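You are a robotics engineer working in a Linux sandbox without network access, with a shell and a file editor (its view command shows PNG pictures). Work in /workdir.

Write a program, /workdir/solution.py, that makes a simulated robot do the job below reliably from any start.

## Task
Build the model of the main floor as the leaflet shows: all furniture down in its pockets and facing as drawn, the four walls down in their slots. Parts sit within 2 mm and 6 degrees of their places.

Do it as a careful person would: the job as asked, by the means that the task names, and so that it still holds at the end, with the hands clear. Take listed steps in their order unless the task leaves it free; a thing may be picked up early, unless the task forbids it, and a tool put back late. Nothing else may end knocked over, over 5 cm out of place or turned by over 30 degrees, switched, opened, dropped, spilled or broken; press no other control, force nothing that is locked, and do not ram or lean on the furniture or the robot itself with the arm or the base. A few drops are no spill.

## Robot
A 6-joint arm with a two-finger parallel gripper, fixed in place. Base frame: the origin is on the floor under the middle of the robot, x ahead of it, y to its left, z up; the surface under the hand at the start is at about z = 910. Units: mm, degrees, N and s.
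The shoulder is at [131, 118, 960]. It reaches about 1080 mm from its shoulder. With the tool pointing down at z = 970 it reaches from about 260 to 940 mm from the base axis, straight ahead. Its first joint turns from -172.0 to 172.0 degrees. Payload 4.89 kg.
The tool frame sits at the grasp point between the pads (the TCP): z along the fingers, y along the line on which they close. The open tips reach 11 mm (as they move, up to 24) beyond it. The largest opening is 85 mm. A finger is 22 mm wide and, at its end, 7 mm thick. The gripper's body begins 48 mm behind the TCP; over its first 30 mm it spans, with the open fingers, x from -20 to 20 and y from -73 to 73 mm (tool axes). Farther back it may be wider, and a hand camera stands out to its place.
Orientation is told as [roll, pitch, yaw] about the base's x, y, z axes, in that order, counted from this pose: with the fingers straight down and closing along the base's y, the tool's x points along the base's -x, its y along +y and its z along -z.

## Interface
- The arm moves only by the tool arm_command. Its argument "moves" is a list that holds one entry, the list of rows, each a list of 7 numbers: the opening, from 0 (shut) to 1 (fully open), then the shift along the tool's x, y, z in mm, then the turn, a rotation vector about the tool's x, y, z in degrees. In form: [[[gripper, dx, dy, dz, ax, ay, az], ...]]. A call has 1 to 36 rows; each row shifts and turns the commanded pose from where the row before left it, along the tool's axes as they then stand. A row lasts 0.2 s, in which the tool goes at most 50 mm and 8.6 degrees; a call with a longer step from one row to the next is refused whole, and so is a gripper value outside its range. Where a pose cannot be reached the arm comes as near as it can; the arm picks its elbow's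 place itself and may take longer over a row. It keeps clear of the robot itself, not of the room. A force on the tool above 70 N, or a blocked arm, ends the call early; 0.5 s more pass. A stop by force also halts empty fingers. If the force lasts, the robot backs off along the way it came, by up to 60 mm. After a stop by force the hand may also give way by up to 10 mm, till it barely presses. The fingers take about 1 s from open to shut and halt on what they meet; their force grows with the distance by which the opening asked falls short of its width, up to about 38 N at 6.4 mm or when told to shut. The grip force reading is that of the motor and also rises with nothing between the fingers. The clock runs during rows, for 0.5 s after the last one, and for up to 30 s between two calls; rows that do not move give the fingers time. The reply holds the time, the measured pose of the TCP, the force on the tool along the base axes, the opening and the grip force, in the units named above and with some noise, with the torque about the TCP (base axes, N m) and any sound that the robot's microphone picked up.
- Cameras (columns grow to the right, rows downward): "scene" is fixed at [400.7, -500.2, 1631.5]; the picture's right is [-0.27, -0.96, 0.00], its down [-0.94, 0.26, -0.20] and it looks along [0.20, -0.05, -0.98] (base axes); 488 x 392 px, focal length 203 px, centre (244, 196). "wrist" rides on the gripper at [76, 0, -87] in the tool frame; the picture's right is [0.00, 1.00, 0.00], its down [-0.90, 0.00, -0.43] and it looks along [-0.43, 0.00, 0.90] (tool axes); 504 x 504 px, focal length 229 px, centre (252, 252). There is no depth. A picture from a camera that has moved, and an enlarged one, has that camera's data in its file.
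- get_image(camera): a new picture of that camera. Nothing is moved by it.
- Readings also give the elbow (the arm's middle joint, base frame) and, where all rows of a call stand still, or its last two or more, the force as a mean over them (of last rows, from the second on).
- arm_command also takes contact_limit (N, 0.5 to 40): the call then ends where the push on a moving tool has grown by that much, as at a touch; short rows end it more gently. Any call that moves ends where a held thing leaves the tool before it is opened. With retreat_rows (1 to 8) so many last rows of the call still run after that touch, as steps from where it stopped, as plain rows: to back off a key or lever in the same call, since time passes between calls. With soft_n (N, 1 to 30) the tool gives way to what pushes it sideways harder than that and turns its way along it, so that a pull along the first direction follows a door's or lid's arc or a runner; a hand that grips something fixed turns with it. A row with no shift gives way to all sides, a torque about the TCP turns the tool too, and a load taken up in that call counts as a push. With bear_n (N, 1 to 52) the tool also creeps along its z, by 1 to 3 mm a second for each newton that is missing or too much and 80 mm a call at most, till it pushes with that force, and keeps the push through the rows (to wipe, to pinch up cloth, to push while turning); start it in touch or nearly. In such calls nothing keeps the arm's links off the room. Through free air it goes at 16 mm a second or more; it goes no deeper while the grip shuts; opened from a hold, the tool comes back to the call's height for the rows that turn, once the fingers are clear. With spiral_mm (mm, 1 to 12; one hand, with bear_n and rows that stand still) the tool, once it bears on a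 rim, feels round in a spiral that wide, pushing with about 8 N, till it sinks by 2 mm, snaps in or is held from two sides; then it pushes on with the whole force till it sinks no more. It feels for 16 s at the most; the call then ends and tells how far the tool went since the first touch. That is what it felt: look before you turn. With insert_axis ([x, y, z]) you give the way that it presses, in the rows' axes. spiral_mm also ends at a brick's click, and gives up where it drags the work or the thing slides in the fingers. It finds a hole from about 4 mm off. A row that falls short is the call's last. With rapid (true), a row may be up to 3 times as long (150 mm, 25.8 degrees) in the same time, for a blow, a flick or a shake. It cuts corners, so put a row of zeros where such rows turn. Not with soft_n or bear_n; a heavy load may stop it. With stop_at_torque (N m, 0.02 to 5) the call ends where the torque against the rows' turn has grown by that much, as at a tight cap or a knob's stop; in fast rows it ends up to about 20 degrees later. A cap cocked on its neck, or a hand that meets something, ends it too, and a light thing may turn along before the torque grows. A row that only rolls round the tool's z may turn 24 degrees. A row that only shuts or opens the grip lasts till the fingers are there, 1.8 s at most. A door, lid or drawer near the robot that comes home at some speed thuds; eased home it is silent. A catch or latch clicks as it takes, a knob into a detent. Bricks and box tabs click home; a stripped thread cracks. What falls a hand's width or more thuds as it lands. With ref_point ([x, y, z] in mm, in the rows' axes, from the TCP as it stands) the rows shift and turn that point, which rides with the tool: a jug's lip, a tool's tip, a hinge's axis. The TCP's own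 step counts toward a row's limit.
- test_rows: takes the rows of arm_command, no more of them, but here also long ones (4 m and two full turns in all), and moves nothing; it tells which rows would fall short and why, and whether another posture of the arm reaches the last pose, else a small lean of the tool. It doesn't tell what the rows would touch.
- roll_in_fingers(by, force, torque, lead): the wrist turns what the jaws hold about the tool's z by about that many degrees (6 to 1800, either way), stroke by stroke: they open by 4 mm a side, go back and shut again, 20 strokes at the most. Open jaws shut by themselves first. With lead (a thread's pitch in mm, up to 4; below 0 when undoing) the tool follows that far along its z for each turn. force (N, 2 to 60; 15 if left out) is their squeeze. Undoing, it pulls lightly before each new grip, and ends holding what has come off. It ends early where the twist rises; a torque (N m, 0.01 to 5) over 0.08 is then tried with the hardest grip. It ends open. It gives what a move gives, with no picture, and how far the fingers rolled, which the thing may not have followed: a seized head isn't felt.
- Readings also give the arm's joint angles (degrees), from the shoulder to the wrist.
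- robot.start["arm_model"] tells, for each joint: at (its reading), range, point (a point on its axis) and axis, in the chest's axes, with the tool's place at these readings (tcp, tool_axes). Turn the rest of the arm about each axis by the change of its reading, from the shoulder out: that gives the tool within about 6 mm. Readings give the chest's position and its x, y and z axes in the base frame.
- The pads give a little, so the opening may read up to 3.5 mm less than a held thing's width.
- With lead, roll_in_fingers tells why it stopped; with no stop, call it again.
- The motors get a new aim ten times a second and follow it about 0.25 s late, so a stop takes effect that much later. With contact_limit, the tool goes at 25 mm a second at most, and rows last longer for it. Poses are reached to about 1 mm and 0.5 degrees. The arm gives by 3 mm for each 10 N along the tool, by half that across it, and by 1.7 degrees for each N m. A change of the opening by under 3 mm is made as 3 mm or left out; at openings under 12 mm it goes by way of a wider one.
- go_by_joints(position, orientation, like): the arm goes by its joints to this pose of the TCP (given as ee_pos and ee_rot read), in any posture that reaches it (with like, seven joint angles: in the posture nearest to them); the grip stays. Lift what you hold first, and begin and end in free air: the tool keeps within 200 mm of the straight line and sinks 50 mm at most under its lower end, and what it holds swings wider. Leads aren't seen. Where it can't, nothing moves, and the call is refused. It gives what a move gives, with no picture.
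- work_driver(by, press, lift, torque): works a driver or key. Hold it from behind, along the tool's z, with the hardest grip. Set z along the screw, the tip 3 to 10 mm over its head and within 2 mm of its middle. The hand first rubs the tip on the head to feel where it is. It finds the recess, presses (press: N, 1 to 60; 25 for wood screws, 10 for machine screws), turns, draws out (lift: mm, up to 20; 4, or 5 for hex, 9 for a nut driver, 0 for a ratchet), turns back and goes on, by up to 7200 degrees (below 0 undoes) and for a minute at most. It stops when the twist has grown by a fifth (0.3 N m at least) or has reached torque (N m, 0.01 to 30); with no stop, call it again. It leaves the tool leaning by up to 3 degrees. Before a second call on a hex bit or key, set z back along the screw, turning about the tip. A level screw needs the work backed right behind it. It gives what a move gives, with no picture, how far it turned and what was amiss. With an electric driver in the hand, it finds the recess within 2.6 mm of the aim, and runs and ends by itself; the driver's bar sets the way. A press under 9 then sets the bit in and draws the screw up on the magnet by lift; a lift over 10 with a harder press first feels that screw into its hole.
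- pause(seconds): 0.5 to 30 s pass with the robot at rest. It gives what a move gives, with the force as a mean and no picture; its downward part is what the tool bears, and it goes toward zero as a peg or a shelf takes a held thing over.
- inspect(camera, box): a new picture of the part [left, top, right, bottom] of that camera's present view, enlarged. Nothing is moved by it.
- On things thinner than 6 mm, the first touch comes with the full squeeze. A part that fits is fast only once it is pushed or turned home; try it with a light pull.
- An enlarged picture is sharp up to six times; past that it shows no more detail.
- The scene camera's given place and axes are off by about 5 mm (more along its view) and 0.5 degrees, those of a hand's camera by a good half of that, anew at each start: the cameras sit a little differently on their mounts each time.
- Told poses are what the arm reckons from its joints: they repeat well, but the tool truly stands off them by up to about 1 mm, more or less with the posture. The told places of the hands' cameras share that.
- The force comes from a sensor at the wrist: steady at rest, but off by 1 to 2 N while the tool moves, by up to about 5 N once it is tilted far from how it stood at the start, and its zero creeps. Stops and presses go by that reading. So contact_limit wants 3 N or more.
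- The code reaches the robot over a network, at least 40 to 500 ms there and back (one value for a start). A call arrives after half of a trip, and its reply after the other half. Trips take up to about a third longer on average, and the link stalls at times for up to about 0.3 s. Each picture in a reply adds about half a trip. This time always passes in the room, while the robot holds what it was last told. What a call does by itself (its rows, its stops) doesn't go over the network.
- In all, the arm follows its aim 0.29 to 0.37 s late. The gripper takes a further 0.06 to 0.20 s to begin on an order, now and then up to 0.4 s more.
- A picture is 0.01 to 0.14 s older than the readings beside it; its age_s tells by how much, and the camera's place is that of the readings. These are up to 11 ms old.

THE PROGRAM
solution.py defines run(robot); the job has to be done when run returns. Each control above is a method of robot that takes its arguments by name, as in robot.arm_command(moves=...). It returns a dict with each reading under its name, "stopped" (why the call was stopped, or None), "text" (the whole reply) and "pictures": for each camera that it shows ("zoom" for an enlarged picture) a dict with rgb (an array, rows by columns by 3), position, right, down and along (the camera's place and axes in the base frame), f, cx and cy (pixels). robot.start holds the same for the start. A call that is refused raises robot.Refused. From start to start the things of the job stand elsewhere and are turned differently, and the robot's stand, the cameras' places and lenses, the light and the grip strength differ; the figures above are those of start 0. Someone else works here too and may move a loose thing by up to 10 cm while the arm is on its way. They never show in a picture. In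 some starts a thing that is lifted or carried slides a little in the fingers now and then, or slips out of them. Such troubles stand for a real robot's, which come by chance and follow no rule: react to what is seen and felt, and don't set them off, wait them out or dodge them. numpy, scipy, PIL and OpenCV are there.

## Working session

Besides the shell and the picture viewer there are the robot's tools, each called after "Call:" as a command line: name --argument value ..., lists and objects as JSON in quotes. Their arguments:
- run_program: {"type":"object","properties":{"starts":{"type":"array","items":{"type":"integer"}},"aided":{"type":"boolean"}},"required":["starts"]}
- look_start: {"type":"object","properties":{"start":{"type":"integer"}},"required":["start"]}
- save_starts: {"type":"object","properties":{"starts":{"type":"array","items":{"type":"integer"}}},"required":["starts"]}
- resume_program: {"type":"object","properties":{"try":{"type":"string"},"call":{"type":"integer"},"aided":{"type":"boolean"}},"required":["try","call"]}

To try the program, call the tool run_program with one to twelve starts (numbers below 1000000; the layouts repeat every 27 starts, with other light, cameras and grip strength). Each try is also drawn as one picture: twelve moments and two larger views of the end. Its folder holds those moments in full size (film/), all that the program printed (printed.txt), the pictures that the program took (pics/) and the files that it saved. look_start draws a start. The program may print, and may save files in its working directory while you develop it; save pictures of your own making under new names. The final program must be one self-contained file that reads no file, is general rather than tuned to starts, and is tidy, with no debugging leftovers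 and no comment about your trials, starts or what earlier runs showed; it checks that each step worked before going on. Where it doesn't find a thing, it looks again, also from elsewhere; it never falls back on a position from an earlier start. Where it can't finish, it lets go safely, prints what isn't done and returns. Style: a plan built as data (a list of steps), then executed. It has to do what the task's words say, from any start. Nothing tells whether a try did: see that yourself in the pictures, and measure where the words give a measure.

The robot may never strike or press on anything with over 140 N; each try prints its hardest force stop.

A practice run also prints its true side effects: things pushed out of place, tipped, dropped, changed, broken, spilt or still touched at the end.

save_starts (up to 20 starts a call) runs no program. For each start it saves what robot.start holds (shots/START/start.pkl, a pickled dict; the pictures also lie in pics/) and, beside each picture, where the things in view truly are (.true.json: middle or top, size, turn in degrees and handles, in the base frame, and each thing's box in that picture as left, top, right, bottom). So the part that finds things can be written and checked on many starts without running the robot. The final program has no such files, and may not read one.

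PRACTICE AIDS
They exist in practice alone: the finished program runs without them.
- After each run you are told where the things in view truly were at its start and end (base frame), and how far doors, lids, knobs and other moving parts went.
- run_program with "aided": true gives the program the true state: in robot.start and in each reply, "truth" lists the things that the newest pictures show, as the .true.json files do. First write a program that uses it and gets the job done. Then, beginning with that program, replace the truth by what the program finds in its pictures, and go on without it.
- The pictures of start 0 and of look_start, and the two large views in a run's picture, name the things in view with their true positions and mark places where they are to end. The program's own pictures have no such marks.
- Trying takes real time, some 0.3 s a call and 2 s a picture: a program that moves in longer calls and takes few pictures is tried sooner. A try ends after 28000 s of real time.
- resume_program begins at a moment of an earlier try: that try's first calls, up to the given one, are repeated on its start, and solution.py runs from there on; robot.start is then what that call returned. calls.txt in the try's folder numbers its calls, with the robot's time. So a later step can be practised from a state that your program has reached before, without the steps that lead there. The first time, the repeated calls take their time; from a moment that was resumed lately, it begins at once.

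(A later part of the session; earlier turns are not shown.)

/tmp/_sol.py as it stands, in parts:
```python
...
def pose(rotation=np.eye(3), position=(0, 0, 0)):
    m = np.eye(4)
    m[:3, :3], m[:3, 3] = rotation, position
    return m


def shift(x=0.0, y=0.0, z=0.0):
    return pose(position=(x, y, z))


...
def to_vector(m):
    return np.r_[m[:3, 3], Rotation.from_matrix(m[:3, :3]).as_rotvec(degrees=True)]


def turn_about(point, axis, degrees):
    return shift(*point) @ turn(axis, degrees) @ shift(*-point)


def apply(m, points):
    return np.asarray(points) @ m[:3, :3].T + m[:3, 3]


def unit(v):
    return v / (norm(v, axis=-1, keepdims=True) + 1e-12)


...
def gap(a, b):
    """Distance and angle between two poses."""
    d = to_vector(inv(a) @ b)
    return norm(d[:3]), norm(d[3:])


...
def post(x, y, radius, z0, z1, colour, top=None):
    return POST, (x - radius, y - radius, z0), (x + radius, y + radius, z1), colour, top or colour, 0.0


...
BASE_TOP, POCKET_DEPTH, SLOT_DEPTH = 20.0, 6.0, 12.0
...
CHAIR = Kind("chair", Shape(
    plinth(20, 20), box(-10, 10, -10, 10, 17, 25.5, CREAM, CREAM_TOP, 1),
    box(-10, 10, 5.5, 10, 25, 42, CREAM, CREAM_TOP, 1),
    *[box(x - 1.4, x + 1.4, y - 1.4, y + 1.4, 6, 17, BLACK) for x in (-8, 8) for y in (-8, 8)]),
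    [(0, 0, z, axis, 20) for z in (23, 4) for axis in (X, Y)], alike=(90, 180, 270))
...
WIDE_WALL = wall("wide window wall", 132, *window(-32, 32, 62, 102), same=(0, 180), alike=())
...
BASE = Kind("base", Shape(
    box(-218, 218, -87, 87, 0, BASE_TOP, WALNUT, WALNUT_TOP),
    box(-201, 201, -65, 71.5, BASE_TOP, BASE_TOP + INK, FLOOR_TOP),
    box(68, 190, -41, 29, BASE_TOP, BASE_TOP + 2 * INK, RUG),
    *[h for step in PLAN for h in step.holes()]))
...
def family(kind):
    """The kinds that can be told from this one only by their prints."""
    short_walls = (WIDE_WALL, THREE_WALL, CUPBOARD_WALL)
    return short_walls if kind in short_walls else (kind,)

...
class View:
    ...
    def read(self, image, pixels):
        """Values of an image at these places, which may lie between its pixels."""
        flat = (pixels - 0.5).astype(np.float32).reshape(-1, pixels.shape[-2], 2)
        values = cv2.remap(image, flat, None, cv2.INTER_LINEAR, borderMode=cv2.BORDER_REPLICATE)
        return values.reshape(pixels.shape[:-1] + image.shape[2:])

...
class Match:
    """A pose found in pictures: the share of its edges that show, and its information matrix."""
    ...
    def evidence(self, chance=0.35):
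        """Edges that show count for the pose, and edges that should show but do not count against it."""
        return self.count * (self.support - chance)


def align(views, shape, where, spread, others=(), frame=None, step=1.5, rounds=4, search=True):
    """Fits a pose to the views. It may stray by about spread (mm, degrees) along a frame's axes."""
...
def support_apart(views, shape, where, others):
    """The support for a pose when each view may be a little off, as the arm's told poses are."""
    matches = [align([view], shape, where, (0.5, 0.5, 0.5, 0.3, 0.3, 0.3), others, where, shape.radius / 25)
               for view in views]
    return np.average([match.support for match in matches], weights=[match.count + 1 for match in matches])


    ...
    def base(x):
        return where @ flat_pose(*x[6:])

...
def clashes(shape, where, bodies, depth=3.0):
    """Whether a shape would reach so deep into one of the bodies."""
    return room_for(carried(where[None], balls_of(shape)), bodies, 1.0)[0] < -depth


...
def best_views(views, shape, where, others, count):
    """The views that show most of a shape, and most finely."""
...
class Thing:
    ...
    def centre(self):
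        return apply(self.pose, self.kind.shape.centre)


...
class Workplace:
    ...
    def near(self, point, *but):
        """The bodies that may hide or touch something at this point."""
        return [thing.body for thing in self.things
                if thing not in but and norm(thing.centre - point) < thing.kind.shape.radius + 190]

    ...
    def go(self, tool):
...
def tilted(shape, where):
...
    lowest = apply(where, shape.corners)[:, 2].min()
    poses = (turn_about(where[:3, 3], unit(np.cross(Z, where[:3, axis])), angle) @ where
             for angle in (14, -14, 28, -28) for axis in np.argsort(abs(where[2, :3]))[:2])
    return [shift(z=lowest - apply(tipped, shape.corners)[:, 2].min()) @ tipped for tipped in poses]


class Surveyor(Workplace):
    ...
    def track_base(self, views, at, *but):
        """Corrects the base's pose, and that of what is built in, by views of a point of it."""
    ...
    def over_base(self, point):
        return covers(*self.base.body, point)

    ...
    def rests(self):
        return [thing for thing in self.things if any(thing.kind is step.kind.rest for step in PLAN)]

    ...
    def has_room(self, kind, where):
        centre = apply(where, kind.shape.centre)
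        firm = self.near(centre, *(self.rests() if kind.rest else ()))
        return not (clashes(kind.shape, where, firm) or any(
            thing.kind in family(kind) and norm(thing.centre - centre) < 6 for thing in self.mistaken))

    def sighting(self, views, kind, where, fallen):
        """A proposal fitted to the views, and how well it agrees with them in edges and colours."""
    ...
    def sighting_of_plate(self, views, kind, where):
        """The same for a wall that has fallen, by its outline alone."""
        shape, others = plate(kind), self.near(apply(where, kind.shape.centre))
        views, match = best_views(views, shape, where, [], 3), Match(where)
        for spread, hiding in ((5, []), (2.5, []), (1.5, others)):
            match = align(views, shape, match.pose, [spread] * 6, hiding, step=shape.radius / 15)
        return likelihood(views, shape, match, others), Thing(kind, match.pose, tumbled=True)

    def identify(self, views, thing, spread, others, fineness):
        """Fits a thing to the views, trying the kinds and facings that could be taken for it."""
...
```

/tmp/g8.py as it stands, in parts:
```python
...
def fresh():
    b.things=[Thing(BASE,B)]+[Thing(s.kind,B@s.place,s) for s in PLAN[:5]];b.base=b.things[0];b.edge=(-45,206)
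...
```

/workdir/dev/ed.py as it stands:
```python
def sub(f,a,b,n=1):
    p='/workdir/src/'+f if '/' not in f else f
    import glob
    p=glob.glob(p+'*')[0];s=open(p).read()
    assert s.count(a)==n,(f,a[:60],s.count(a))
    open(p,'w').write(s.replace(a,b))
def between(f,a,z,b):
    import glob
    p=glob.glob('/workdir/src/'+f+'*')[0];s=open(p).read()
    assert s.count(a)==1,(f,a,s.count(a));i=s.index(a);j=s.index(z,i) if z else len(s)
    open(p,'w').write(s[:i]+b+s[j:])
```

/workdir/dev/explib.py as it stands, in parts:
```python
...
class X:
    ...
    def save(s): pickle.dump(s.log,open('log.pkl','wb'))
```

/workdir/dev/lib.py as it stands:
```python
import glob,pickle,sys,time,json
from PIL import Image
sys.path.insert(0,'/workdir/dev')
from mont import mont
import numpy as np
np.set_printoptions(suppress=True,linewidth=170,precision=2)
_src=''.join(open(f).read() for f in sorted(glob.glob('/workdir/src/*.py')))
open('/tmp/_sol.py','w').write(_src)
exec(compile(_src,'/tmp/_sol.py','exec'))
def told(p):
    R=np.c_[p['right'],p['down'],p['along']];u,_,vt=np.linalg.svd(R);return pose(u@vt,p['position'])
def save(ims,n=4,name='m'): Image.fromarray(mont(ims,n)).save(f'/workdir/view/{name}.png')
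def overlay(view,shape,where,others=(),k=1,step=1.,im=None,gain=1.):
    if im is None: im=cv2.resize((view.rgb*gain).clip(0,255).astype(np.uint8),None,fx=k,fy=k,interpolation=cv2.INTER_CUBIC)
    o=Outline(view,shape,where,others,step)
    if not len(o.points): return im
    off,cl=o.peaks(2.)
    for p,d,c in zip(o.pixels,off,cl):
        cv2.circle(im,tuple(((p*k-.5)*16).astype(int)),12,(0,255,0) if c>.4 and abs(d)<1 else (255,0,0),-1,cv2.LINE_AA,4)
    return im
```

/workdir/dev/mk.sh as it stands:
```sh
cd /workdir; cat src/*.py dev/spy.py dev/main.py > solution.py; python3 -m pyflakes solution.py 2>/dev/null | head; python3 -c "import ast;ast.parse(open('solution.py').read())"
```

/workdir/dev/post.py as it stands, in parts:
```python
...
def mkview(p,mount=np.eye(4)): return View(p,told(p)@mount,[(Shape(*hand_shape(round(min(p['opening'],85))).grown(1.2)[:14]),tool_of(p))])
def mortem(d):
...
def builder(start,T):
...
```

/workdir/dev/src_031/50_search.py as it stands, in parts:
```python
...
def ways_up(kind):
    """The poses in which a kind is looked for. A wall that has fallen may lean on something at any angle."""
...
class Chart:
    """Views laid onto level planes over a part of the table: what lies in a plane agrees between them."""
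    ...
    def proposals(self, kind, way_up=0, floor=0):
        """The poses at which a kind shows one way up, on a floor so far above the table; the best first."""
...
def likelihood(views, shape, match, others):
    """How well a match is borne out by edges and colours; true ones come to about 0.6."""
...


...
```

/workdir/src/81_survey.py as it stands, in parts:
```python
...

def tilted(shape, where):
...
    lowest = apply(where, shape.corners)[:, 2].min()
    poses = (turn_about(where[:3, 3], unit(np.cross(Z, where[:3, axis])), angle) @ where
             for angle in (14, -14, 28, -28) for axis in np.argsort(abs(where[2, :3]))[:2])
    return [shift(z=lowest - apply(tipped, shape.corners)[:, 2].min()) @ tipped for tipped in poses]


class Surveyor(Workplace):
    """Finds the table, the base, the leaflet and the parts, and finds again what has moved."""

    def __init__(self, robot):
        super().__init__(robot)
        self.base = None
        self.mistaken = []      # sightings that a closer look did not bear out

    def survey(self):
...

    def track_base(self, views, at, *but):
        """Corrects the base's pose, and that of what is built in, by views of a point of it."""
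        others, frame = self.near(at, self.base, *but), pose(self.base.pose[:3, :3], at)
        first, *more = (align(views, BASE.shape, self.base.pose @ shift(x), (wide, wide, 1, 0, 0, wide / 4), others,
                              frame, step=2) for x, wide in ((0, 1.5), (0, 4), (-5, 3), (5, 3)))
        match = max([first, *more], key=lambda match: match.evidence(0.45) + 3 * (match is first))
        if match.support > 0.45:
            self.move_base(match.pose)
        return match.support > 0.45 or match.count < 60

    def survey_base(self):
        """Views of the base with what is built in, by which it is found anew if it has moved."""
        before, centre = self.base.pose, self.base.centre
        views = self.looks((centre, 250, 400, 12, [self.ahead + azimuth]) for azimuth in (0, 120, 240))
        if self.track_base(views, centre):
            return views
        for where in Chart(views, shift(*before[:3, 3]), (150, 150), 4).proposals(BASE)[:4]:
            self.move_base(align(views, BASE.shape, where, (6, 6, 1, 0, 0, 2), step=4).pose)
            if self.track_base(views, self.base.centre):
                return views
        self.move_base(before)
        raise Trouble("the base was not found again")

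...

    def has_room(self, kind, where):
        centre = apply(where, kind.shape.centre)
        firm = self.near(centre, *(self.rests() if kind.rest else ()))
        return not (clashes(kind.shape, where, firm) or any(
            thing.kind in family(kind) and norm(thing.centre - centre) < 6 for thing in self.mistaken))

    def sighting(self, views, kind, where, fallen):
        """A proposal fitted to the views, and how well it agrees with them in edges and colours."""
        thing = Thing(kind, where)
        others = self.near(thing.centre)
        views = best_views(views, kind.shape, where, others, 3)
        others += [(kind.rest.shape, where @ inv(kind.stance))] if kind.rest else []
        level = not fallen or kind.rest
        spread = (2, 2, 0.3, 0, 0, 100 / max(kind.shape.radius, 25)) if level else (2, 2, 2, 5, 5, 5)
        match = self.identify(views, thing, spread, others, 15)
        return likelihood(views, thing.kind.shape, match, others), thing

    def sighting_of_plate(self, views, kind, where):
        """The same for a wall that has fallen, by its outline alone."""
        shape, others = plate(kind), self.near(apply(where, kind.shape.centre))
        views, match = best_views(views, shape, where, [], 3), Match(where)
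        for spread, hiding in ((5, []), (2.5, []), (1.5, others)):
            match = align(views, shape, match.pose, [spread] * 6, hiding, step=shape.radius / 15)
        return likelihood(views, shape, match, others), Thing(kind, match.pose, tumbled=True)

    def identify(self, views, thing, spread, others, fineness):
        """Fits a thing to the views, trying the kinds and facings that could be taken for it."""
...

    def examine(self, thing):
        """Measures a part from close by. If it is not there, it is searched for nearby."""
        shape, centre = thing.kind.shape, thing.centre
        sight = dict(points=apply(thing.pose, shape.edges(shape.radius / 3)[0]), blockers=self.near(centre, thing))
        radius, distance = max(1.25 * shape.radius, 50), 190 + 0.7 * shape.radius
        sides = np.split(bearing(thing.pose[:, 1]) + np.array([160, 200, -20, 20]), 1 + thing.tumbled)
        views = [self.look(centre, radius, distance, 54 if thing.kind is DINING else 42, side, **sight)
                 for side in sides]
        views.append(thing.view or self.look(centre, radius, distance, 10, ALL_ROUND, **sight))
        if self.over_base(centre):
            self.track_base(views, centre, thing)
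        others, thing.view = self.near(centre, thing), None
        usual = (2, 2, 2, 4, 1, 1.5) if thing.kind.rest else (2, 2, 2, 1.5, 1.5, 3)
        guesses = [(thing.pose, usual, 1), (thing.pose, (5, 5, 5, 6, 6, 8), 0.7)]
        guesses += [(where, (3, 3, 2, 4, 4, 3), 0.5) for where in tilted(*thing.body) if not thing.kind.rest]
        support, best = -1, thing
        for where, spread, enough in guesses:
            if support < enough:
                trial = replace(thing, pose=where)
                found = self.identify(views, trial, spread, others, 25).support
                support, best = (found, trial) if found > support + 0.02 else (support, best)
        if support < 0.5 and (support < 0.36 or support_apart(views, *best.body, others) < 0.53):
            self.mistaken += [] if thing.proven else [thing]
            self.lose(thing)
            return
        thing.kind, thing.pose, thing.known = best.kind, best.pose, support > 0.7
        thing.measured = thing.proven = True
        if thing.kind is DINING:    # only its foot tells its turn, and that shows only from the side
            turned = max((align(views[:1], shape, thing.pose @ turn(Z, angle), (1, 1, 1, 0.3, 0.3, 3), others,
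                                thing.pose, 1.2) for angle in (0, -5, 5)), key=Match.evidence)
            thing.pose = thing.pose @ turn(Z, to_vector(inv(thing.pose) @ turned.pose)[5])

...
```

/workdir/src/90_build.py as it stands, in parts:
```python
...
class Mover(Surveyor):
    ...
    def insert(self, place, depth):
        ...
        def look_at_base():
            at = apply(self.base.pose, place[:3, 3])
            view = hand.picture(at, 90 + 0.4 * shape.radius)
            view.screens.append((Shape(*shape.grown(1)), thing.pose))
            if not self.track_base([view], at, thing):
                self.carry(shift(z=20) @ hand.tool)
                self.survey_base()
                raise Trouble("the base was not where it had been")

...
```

```bash
cd /workdir && cat src/50_search.py | sed -n 1,175p; cat > /tmp/g9.py <<'E'
exec(open('/tmp/g8.py').read().split('# in-hand')[0])
ims=[]
for ids in ((105,106,107),(108,109,110)):
    fresh();views=[mkview(log[i],mount) for i in ids];ch=Chart(views,shift(*c.centre[:2],b.level),(160,160),2.5)
    for w in range(len(ways_up(CHAIR))):
        for k,where in enumerate(ch.proposals(CHAIR,w,BASE_TOP)[:10]):
            cc=apply(where,S.centre)
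            if norm((cc-c.centre)[:2])<22:
                s,t=b.sighting(views,CHAIR,where,True);print(ids[0],w,k,cc-c.centre,b.has_room(CHAIR,where),round(s,2),gap(t.pose,c.pose),b.has_room(CHAIR,t.pose))
    oth=b.near(c.centre);m=align(views,S,c.pose,(1,1,1,2,2,2),oth,c.pose,2);print('true',m.support,likelihood(views,S,m,oth),b.has_room(CHAIR,m.pose))
E
OMP_NUM_THREADS=1 python3 /tmp/g9.py | sed 's/np.float64//g'
```

```text
# ------------------------------------------------------ searching the table

def likeness(hue, colour, loose=1.0):
    """How well hues agree with a colour, from 0 to 1."""
    wanted = np.log(colour).astype(np.float32) @ TO_HUE
    glossy = np.isclose(colour, METAL_TOP).all(-1, keepdims=True)   # it mirrors a lamp or a dark ceiling
    spread = np.float32((0.17 * loose, 0.03, 0.035)) + 0.17 * abs(wanted) + glossy * np.float32((0.4, 0.04, 0.02))
    return 1 / (1 + 0.5 * (((hue - wanted) / spread) ** 2).sum(-1)) ** 2


def grounded(shape, rotation):
    """The pose in which a shape, so turned, stands on z = 0 with its middle over the origin."""
    corners = apply(rotation, shape.corners)
    return shift(*-corners.mean(0)[:2], -corners[:, 2].min()) @ rotation


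@functools.cache
def stances(kind):
    """The ways in which a kind can rest, upright first: furniture on a level top, a wall in a rest."""
    if kind.rest:
        return [kind.stance @ grounded(plate(kind), turn(Y, angle)) for angle in (0, 90, -90, 180)]
    hull, balls = ConvexHull(kind.shape.edges(2.0)[0]), balls_of(kind.shape)
    weight = np.average(balls[:, :3], axis=0, weights=balls[:, 3] ** 3)
    found = [kind.stance]
    for corners, (*normal, offset) in zip(hull.points[hull.simplices], hull.equations):
        shares = np.linalg.lstsq(np.c_[(corners[1:] - corners[0]).T, normal], weight - corners[0], rcond=None)[0][:2]
        known = max((stance @ turn(Z, angle))[2, :3] @ np.negative(normal) for stance in found for angle in kind.same)
        if shares.min() >= 0 and shares.sum() <= 1 and known < 0.93:
            lying = pose(Rotation.align_vectors([-Z], [normal])[0].as_matrix())
            found.append(shift(*apply(lying, weight) * (-1, -1, 0) - offset * Z) @ lying)
    return found


@functools.cache
def ways_up(kind):
    """The poses in which a kind is looked for. A wall that has fallen may lean on something at any angle."""
    if not kind.rest:
        return stances(kind)
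    leans = [turn(X, angle) for angle in (0, 18, 33, 46, 57, 68, 79, 90)]
    leans += [turn(Y, angle) @ turn(X, 90) for angle in np.degrees(np.array([12, 24]) / plate(kind).hi[0, 0])]
    poses = [grounded(plate(kind), lean) for lean in leans]
    return [kind.stance, *poses, shift(z=35) @ poses[7]]


@functools.cache
def pattern(kind, way_up):
    """What shows of a kind from above: (x, y, z, direction) on its flat edges, and (x, y, z, colour) on its tops."""
    stance = ways_up(kind)[way_up]
    bodies = [(kind.shape, stance)]
    if kind.rest:
        bodies = [(plate(kind), stance)] if way_up else [*bodies, (kind.rest.shape, pose())]
    middle, radius = apply(stance, kind.shape.centre), kind.shape.radius + 15
    blank = dict(rgb=np.zeros((120, 120, 3), np.uint8), f=60 * 2000 / radius, cx=60, cy=60)
    edges = []
    for azimuth in (45, 135, 225, 315, None):
        lean = pose() if azimuth is None else turn(heading(azimuth), 18)
        view = View(blank, shift(*middle) @ lean @ shift(z=2000) @ DOWN)
        for body in bodies:
            found = Outline(view, *body, [other for other in bodies if other is not body], radius / 25)
            edges += [(*p, bearing(w)) for p, w in zip(found.points, found.ways) if abs(w[2]) < 0.6]
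    depth, body, _, colour = view.cast(bodies, view.pixels)
    inset = ndimage.distance_transform_cdt((body >= 0).reshape(120, 120), "taxicab").ravel()
    inner = inset >= min(3, inset.max())
    tops = np.c_[view.eye + view.rays(view.pixels[inner]) * depth[inner, None], colour[inner]]
    if kind.rest and not way_up:    # the wall's narrow top counts as much as its rest, whose colour a floor may have
        tops = np.repeat(tops, np.where(tops[:, 2] > WALL_HEIGHT / 2, 5, 1), axis=0)
    return [rows[(len(rows) * (HALTON[:count, 0] + 1) / 2).astype(int)]
            for rows, count in ((np.array(edges), 60), (tops, 30))]


class Chart:
    """Views laid onto level planes over a part of the table: what lies in a plane agrees between them."""

    def __init__(self, views, frame, half, cell):
        self.corner, self.cell = frame @ shift(-half[0], -half[1]), cell
        self.size = tuple(int(2 * h / cell) + 1 for h in half)
        self.sheets, self.layers = [(view, self.features(view)) for view in views], {}

    def features(self, view):
        """For each pixel, times its weight: hue, clearness of an edge by its doubled direction, and one."""
        gx, gy = (slope / np.exp(view.tone) for slope in view.slopes)
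        gx, gy = (g - cv2.GaussianBlur(g, (0, 0), 4) for g in (gx, gy))
        xx, xy, yy = (gx * gx).sum(2), (gx * gy).sum(2), (gy * gy).sum(2)
        strength, angle = xx + yy, np.arctan2(2 * xy, xx - yy).ravel() / 2
        strength *= np.clip(2 * strength / (ndimage.maximum_filter(strength, 5) + 1e-9), 0, 1) ** 2
        clear = cv2.dilate(strength / (strength + view.grain ** 2), np.ones((2, 2))).ravel()
        across, pixels = np.c_[np.cos(angle), np.sin(angle)], view.pixels
        slant = (across * (pixels - view.middle)).sum(1) / view.f
        normal = np.c_[across, -slant] @ view.camera[:3, :3].T @ self.corner[:3, :2]
        doubled = 2 * np.arctan2(normal[:, 0], -normal[:, 1])
        steep = np.maximum(-unit(view.rays(pixels))[:, 2], 0)
        scale = (view.eye[2] - self.corner[2, 3]) / view.f
        weight = view.enlarge(view.coarse[1]).ravel() * steep ** 3 / max(scale / self.cell, 0.4)
        sheet = np.c_[view.hue.reshape(-1, 3), clear * np.cos(doubled), clear * np.sin(doubled), np.ones(len(clear))]
        sheet = (sheet * weight[:, None]).astype(np.float32).reshape(*view.rgb.shape[:2], 6)
        blur = 0.5 * self.cell / scale
        gain = np.array([1, 1, 1, max(blur, 1), max(blur, 1), 1], np.float32)
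        return cv2.GaussianBlur(sheet, (0, 0), blur) * gain

    def layer(self, height):
        """The mean of the views' features in the plane so far above the table."""
        height = 2 * self.cell * round(height / 2 / self.cell)
        if height not in self.layers:
            total = np.zeros((*self.size[::-1], 6), np.float32)
            for view, sheet in self.sheets:
                plane = (inv(view.camera) @ self.corner @ shift(z=height))[:3, [0, 1, 3]] * (self.cell, self.cell, 1)
                to_pixels = np.c_[np.eye(3)[:, :2] * view.f, np.r_[view.middle - 0.5, 1]] @ plane
                ahead = np.add.outer(np.arange(self.size[1]) * plane[2, 1], np.arange(self.size[0]) * plane[2, 0])
                flat = cv2.warpPerspective(sheet, to_pixels, self.size, flags=cv2.INTER_LINEAR | cv2.WARP_INVERSE_MAP)
                total += flat * (ahead + plane[2, 2] > 0)[..., None]
            self.layers[height] = np.ascontiguousarray((total / (total[..., 5:] + 0.05)).transpose(2, 0, 1))
        return self.layers[height]

    def spots(self):
        return apply(self.corner, lattice(*(np.arange(n) * self.cell for n in self.size[::-1]), [0])[:, [1, 0, 2]])

    def proposals(self, kind, way_up=0, floor=0):
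        """The poses at which a kind shows one way up, on a floor so far above the table; the best first."""
        edges, tops = pattern(kind, way_up)
        radius = norm(edges[:, :2], axis=1).max()
        pad = int(max(radius, norm(tops[:, :2], axis=1).max()) / self.cell) + 2
        padded = functools.cache(lambda height, channel: np.pad(self.layer(height)[channel], pad))
        agreeing = functools.cache(lambda height, *colour: np.pad(
            likeness(self.layer(height)[:3].transpose(1, 2, 0), colour) * self.layer(height)[5], pad))
        period = 360 if way_up else 360 / len(kind.same)
        best, best_yaw = np.zeros((2, *self.size[::-1]), np.float32)

        def add(total, image, factor, x, y):
            i, j = np.round(apply(turn(Z, yaw), (x, y, 0))[:2] / self.cell).astype(int) + pad
            cv2.scaleAdd(image[j:j + self.size[1], i:i + self.size[0]], factor, total, dst=total)

        for yaw in spaced(0, period, min(12, np.degrees(1.8 * self.cell / radius))):
            edge, colour = np.zeros((2, *best.shape), np.float32)
            for x, y, z, way in edges:
                for channel, factor in enumerate(heading(2 * (way + yaw))[:2], 3):
                    add(edge, padded(round(z + floor), channel), factor / len(edges), x, y)
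            for x, y, z, *tint in tops:
                add(colour, agreeing(round(z + floor), *tint), 1 / len(tops), x, y)
            score = np.maximum(edge, 0) * (colour + 0.15)
            best_yaw[score > best] = yaw
            best = np.maximum(best, score)
        peaks = np.flatnonzero((best == ndimage.maximum_filter(best, 7)) & (best > 0.01))
        peaks = peaks[np.argsort(-best.ravel()[peaks])][:300]
        return [shift(*self.spots[i] + floor * Z) @ turn(Z, bearing(self.corner[:, 0]) + best_yaw.ravel()[i])
                @ ways_up(kind)[way_up] for i in peaks]


def clashes(shape, where, bodies, depth=3.0):
    """Whether a shape would reach so deep into one of the bodies."""
    return room_for(carried(where[None], balls_of(shape)), bodies, 1.0)[0] < -depth


def covers(shape, where, point):
    """Whether a point lies above or below a level body."""
    return shape.distance(apply(inv(where), [point]) * (1, 1, 0) + Z)[0] < 0


def best_views(views, shape, where, others, count):
    """The views that show most of a shape, and most finely."""
    points = apply(where, shape.edges(shape.radius / 3)[0])

    def worth(view):
        pixels, depth = view.project(points)
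        shown = view.holds(pixels).mean()
        return shown and shown * (1 - hidden(points, view.eye, [*others, *view.screens])) * view.f / depth.mean()

    worths = np.array([worth(view) for view in views])
    return [views[i] for i in np.argsort(-worths)[:count] if worths[i] > 0.25 * worths.max()]


def hidden(points, eye, bodies):
    """The share of these points that the bodies hide from the eye."""
True [ 0.2   2.95  3.3  20.89 -0.42  2.2 ] 5.1517415046691895
105 0 0 [ 0.   -0.    4.43] True 0.38 ((11.483458778884428), (179.85599805158918)) False
105 1 0 [-13.08   6.15  -6.2 ] True 0.14 ((35.91346262610983), (107.00708916757941)) True
105 4 4 [ 1.31  4.14 -6.57] True 0.14 ((21.130012442962215), (167.60203374189663)) False
105 5 8 [-3.28 -5.35 -6.57] True 0.21 ((18.132078015445853), (135.4689461465894)) False
true 0.8046409259744444 0.6677208741716053 False
108 0 0 [-2.5  -0.    4.43] True 0.47 ((5.215382164068035), (13.522518337089666)) False
108 1 0 [-13.08   8.65  -6.2 ] True 0.23 ((37.49459556989631), (103.9475371866039)) True
108 5 7 [-3.28 -5.35 -6.57] True 0.22 ((24.98460782628597), (109.81817905078236)) True
true 0.7746589681808971 0.64627991925943 False
```

```bash
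cd /workdir && python3 - <<'E'
exec(open('dev/ed.py').read())
between('81_',"def tilted(","class Surveyor",'''def tilted(shape, where, pivot, angles):
    """Poses into which a part may have tipped from this one, with one edge on a rim or on another part."""
    lowest = apply(where, shape.corners)[:, 2].min()
    poses = (turn_about(pivot, unit(np.cross(Z, where[:3, axis])), angle) @ where
             for angle in angles for axis in np.argsort(abs(where[2, :3]))[:2])
    return [shift(z=lowest - apply(tipped, shape.corners)[:, 2].min()) @ tipped for tipped in poses]


''')
between('81_',"    def has_room(","    def sighting_of_plate(",'''    def has_room(self, kind, where):
        """Whether a part could be in this pose. It may reach into the base as deep as the pockets go."""
        centre = apply(where, kind.shape.centre)
        firm = self.near(centre, self.base, *(self.rests() if kind.rest else ()))
        firm.append((BASE.shape, shift(z=-POCKET_DEPTH) @ self.base.pose))
        return not (clashes(kind.shape, where, firm) or any(
            thing.kind in family(kind) and norm(thing.centre - centre) < 6 for thing in self.mistaken))

    def sighting(self, views, kind, where, fallen):
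        """A proposal fitted to the views, and how well it agrees with them in edges and colours."""
        thing = Thing(kind, where)
        others = self.near(thing.centre)
        views = best_views(views, kind.shape, where, others, 3)
        others += [(kind.rest.shape, where @ inv(kind.stance))] if kind.rest else []
        level = not fallen or kind.rest
        spread = (2, 2, 0.3, 0, 0, 100 / max(kind.shape.radius, 25)) if level else (2, 2, 2, 5, 5, 5)
        match = self.identify(views, thing, spread, others, 15)
        score = likelihood(views, thing.kind.shape, match, others)
        if level or not 0.3 < score < 0.55 or not self.over_base(thing.centre):
            return score, thing
        guesses = [(shift(z=-4) @ guess, (3, 3, 3, 5, 5, 4), 0.7)
                   for guess in (where, *tilted(kind.shape, where, thing.centre, (18, -18)))]
        match, sunk = self.best_guess(views, thing, guesses, others, 15)
        return max((score, thing), (likelihood(views, kind.shape, match, others), sunk), key=lambda entry: entry[0])

''')
sub('81_','''    def examine(self, thing):
''','''    def best_guess(self, views, thing, guesses, others, fineness):
        """Tries guesses (pose, spread, the support that makes it needless). Returns the best match and its thing."""
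        best = Match(thing.pose, -1), thing
        for where, spread, enough in guesses:
            if best[0].support < enough:
                trial = replace(thing, pose=where)
                match = self.identify(views, trial, spread, others, fineness)
                best = (match, trial) if match.support > best[0].support + 0.02 else best
        return best

    def examine(self, thing):
''')
between('81_',"        guesses += [(where, (3, 3, 2, 4, 4, 3), 0.5)","            self.mistaken += [] if",'''        if not thing.kind.rest:
            guesses += [(where, (3, 3, 2, 4, 4, 3), 0.5)
                        for where in tilted(*thing.body, thing.pose[:3, 3], (14, -14, 28, -28))]
        match, best = self.best_guess(views, thing, guesses, others, 25)
        if match.support < 0.5 and (match.support < 0.36 or support_apart(views, *best.body, others) < 0.53):
''')
sub('81_',"best.kind, best.pose, support > 0.7","best.kind, best.pose, match.support > 0.7")
E
awk 'length>120' src/*.py; OMP_NUM_THREADS=1 python3 /tmp/g9.py | sed 's/np.float64//g'; OMP_NUM_THREADS=1 python3 /tmp/g8.py | tail -2
```

```text
True [ 0.2   2.95  3.3  20.89 -0.42  2.2 ] 5.022007465362549
105 0 0 [ 0.   -0.    4.43] True 0.5 ((0.44260608990413647), (89.7044330830691)) True
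105 1 0 [-13.08   6.15  -6.2 ] True 0.14 ((35.91346262610983), (107.00708916757941)) True
105 4 4 [ 1.31  4.14 -6.57] True 0.14 ((21.130012442962215), (167.60203374189663)) True
105 5 8 [-3.28 -5.35 -6.57] True 0.21 ((18.132078015445853), (135.4689461465894)) True
true 0.8046409259744444 0.6677208741716053 True
108 0 0 [-2.5  -0.    4.43] True 0.63 ((0.4511825920791688), (0.681489068522234)) True
108 1 0 [-13.08   8.65  -6.2 ] True 0.23 ((37.49459556989631), (103.9475371866039)) True
108 5 7 [-3.28 -5.35 -6.57] True 0.22 ((24.98460782628597), (109.81817905078236)) True
true 0.7746589681808971 0.64627991925943 True
[('chair', array([ 337.2 , -438.17,  947.64]), np.float64(0.9362099123886773))] [ 337.23 -438.27  947.17]
[('chair', array([ 336.91, -438.16,  947.27]), np.float64(0.9338063859989846))] [ 337.23 -438.27  947.17]
```

```bash
cd /workdir && tail -12 runs/031_start91/full.txt | cut -c1-150; tail -5 runs/031_start100/full.txt | cut -c1-150; cat > /tmp/g10.py <<'E'
exec(open('/workdir/dev/post.py').read())
d='031_start91';log,start,mount,T=mortem(d);b=builder(start,T);B=T[0].pose
t=[t for t in T if t.kind is WIDE_WALL][0];views=[mkview(log[i],mount) for i in (200,201)];at=t.centre
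others,frame=b.near(at,b.base,t),pose(B[:3,:3],at);R=[]
for x,wide in ((0,1.5),(0,4),(-5,3),(5,3)):
    m=align(views,BASE.shape,B@shift(x),(wide,wide,1,0,0,wide/4),others,frame,step=2);R.append(m);print(to_vector(inv(B)@m.pose),round(m.support,3),round(m.count),round(m.evidence(.45)))
save([overlay(v,BASE.shape,B,others,step=2) for v in views]+[mortem('031_start100')[0][i]['rgb'] for i in (-5,-4)],4)
E
OMP_NUM_THREADS=1 python3 /tmp/g10.py
```

```text
[478 p187 1424s] examine 1 0.68/326 three window wall [ 745. -349.  976.] yaw 10 up 1.00
[482 p189 1425s] plan lean 0 w6 tw0 cost 0.0+0.6+0.6 
   [493] rim ok 1.0
[505 p196 1499s] examine 1 0.77/317 three window wall off -0.1 -0.2 0.1 0.0 0.1 -0.0
[507 p197 1515s] review wide window wall
   [517 p201] base jump 3.7 -0.5 0.3 0.0 0.0 -0.0
[513 p200 1525s] examine 1 0.84/303 wide window wall off 0.5 -3.2 0.6 4.3 0.0 -0.0
[517 p202 1525s] plan lean 4 w6 tw0 cost 0.0+0.5+0.5 
[517 p202 1543s] straighten wide window wall
   [529 p204] base jump -3.6 -0.0 0.6 0.0 0.0 0.1
[527 p204 1551s] examine 1 0.82/237 wide window wall off -0.2 -0.2 -0.4 0.0 0.1 -0.0
peak MB 571
   [477] rim 2.5
[489 p188 1541s] examine 1 0.74/289 three window wall off -0.4 -0.4 0.1 -0.3 0.0 0.1
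[491 p189 1557s] review three window wall
[497 p192 1570s] examine 1 0.72/253 three window wall off -0.5 -0.9 -0.0 -0.3 -0.1 0.0
peak MB 580
[-2.4  -0.85 -1.64  0.    0.   -0.06] 0.462 1297 16
[-2.73 -0.8  -0.96  0.    0.   -0.07] 0.457 1228 8
[-2.48 -0.84 -1.47  0.    0.   -0.06] 0.464 1296 18
[ 3.46 -0.77 -0.5   0.    0.   -0.07] 0.502 1087 56
```

View /workdir/view/m.png

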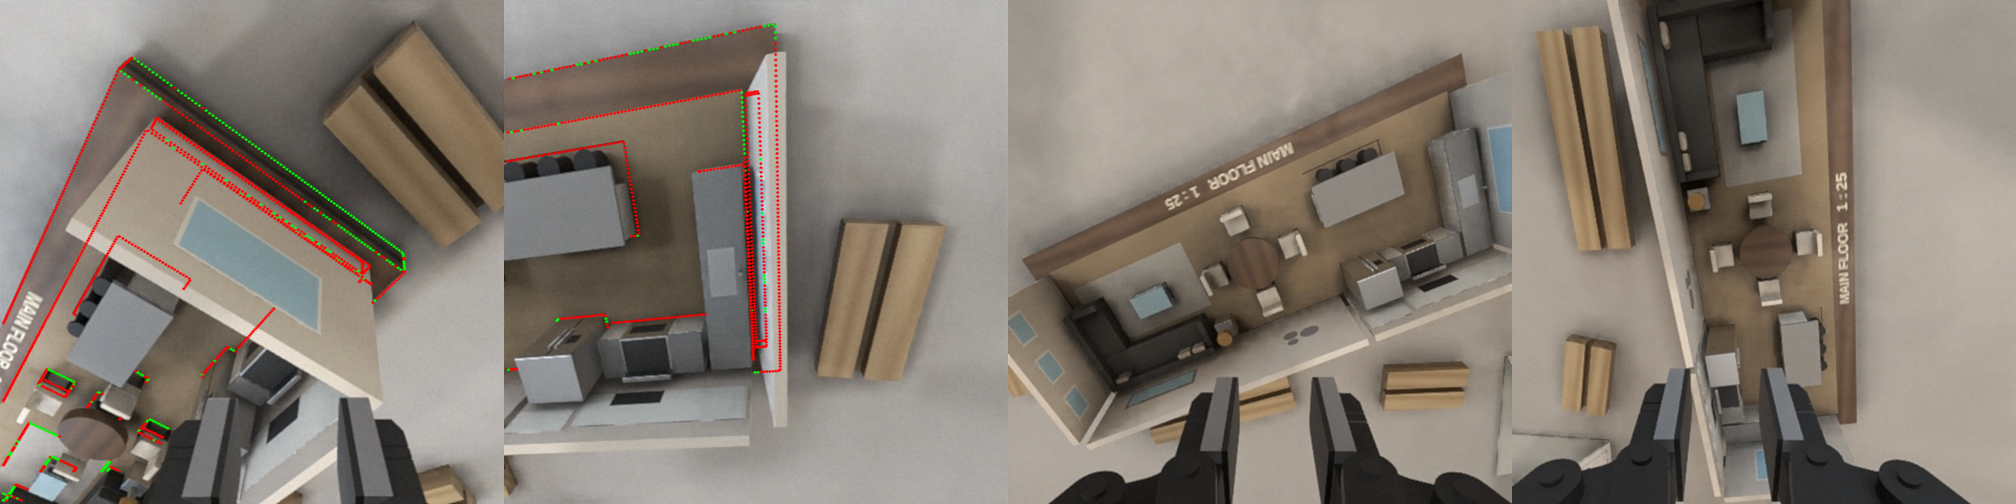

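```bash
cd /workdir && sed -i 's/b.near(at,b.base,t)/b.near(at,b.base)/' /tmp/g10.py && OMP_NUM_THREADS=1 python3 /tmp/g10.py; python3 - <<'E'
exec(open('dev/ed.py').read())
sub('81_',"self.track_base(views, centre, thing)","self.track_base(views, centre)")
sub('81_',"def track_base(self, views, at, *but):","def track_base(self, views, at):")
sub('81_',"self.near(at, self.base, *but), pose(","self.near(at, self.base, self.load), pose(")
sub('90_',"self.track_base([view], at, thing)","self.track_base([view], at)")
E
grep -n "track_base" src/*.py; bash dev/mk.sh
```

```text
[-0.59 -0.73  0.37  0.    0.   -0.08] 0.611 943 151
[-0.67 -0.73  0.51  0.    0.   -0.08] 0.605 952 147
[-0.62 -0.73  0.41  0.    0.   -0.08] 0.611 942 151
[-0.55 -0.74  0.31  0.    0.   -0.08] 0.612 942 153
src/81_survey.py:79:    def track_base(self, views, at):
src/81_survey.py:93:        if self.track_base(views, centre):
src/81_survey.py:97:            if self.track_base(views, self.base.centre):
src/81_survey.py:283:            self.track_base(views, centre)
src/90_build.py:166:            if not self.track_base([view], at):
```

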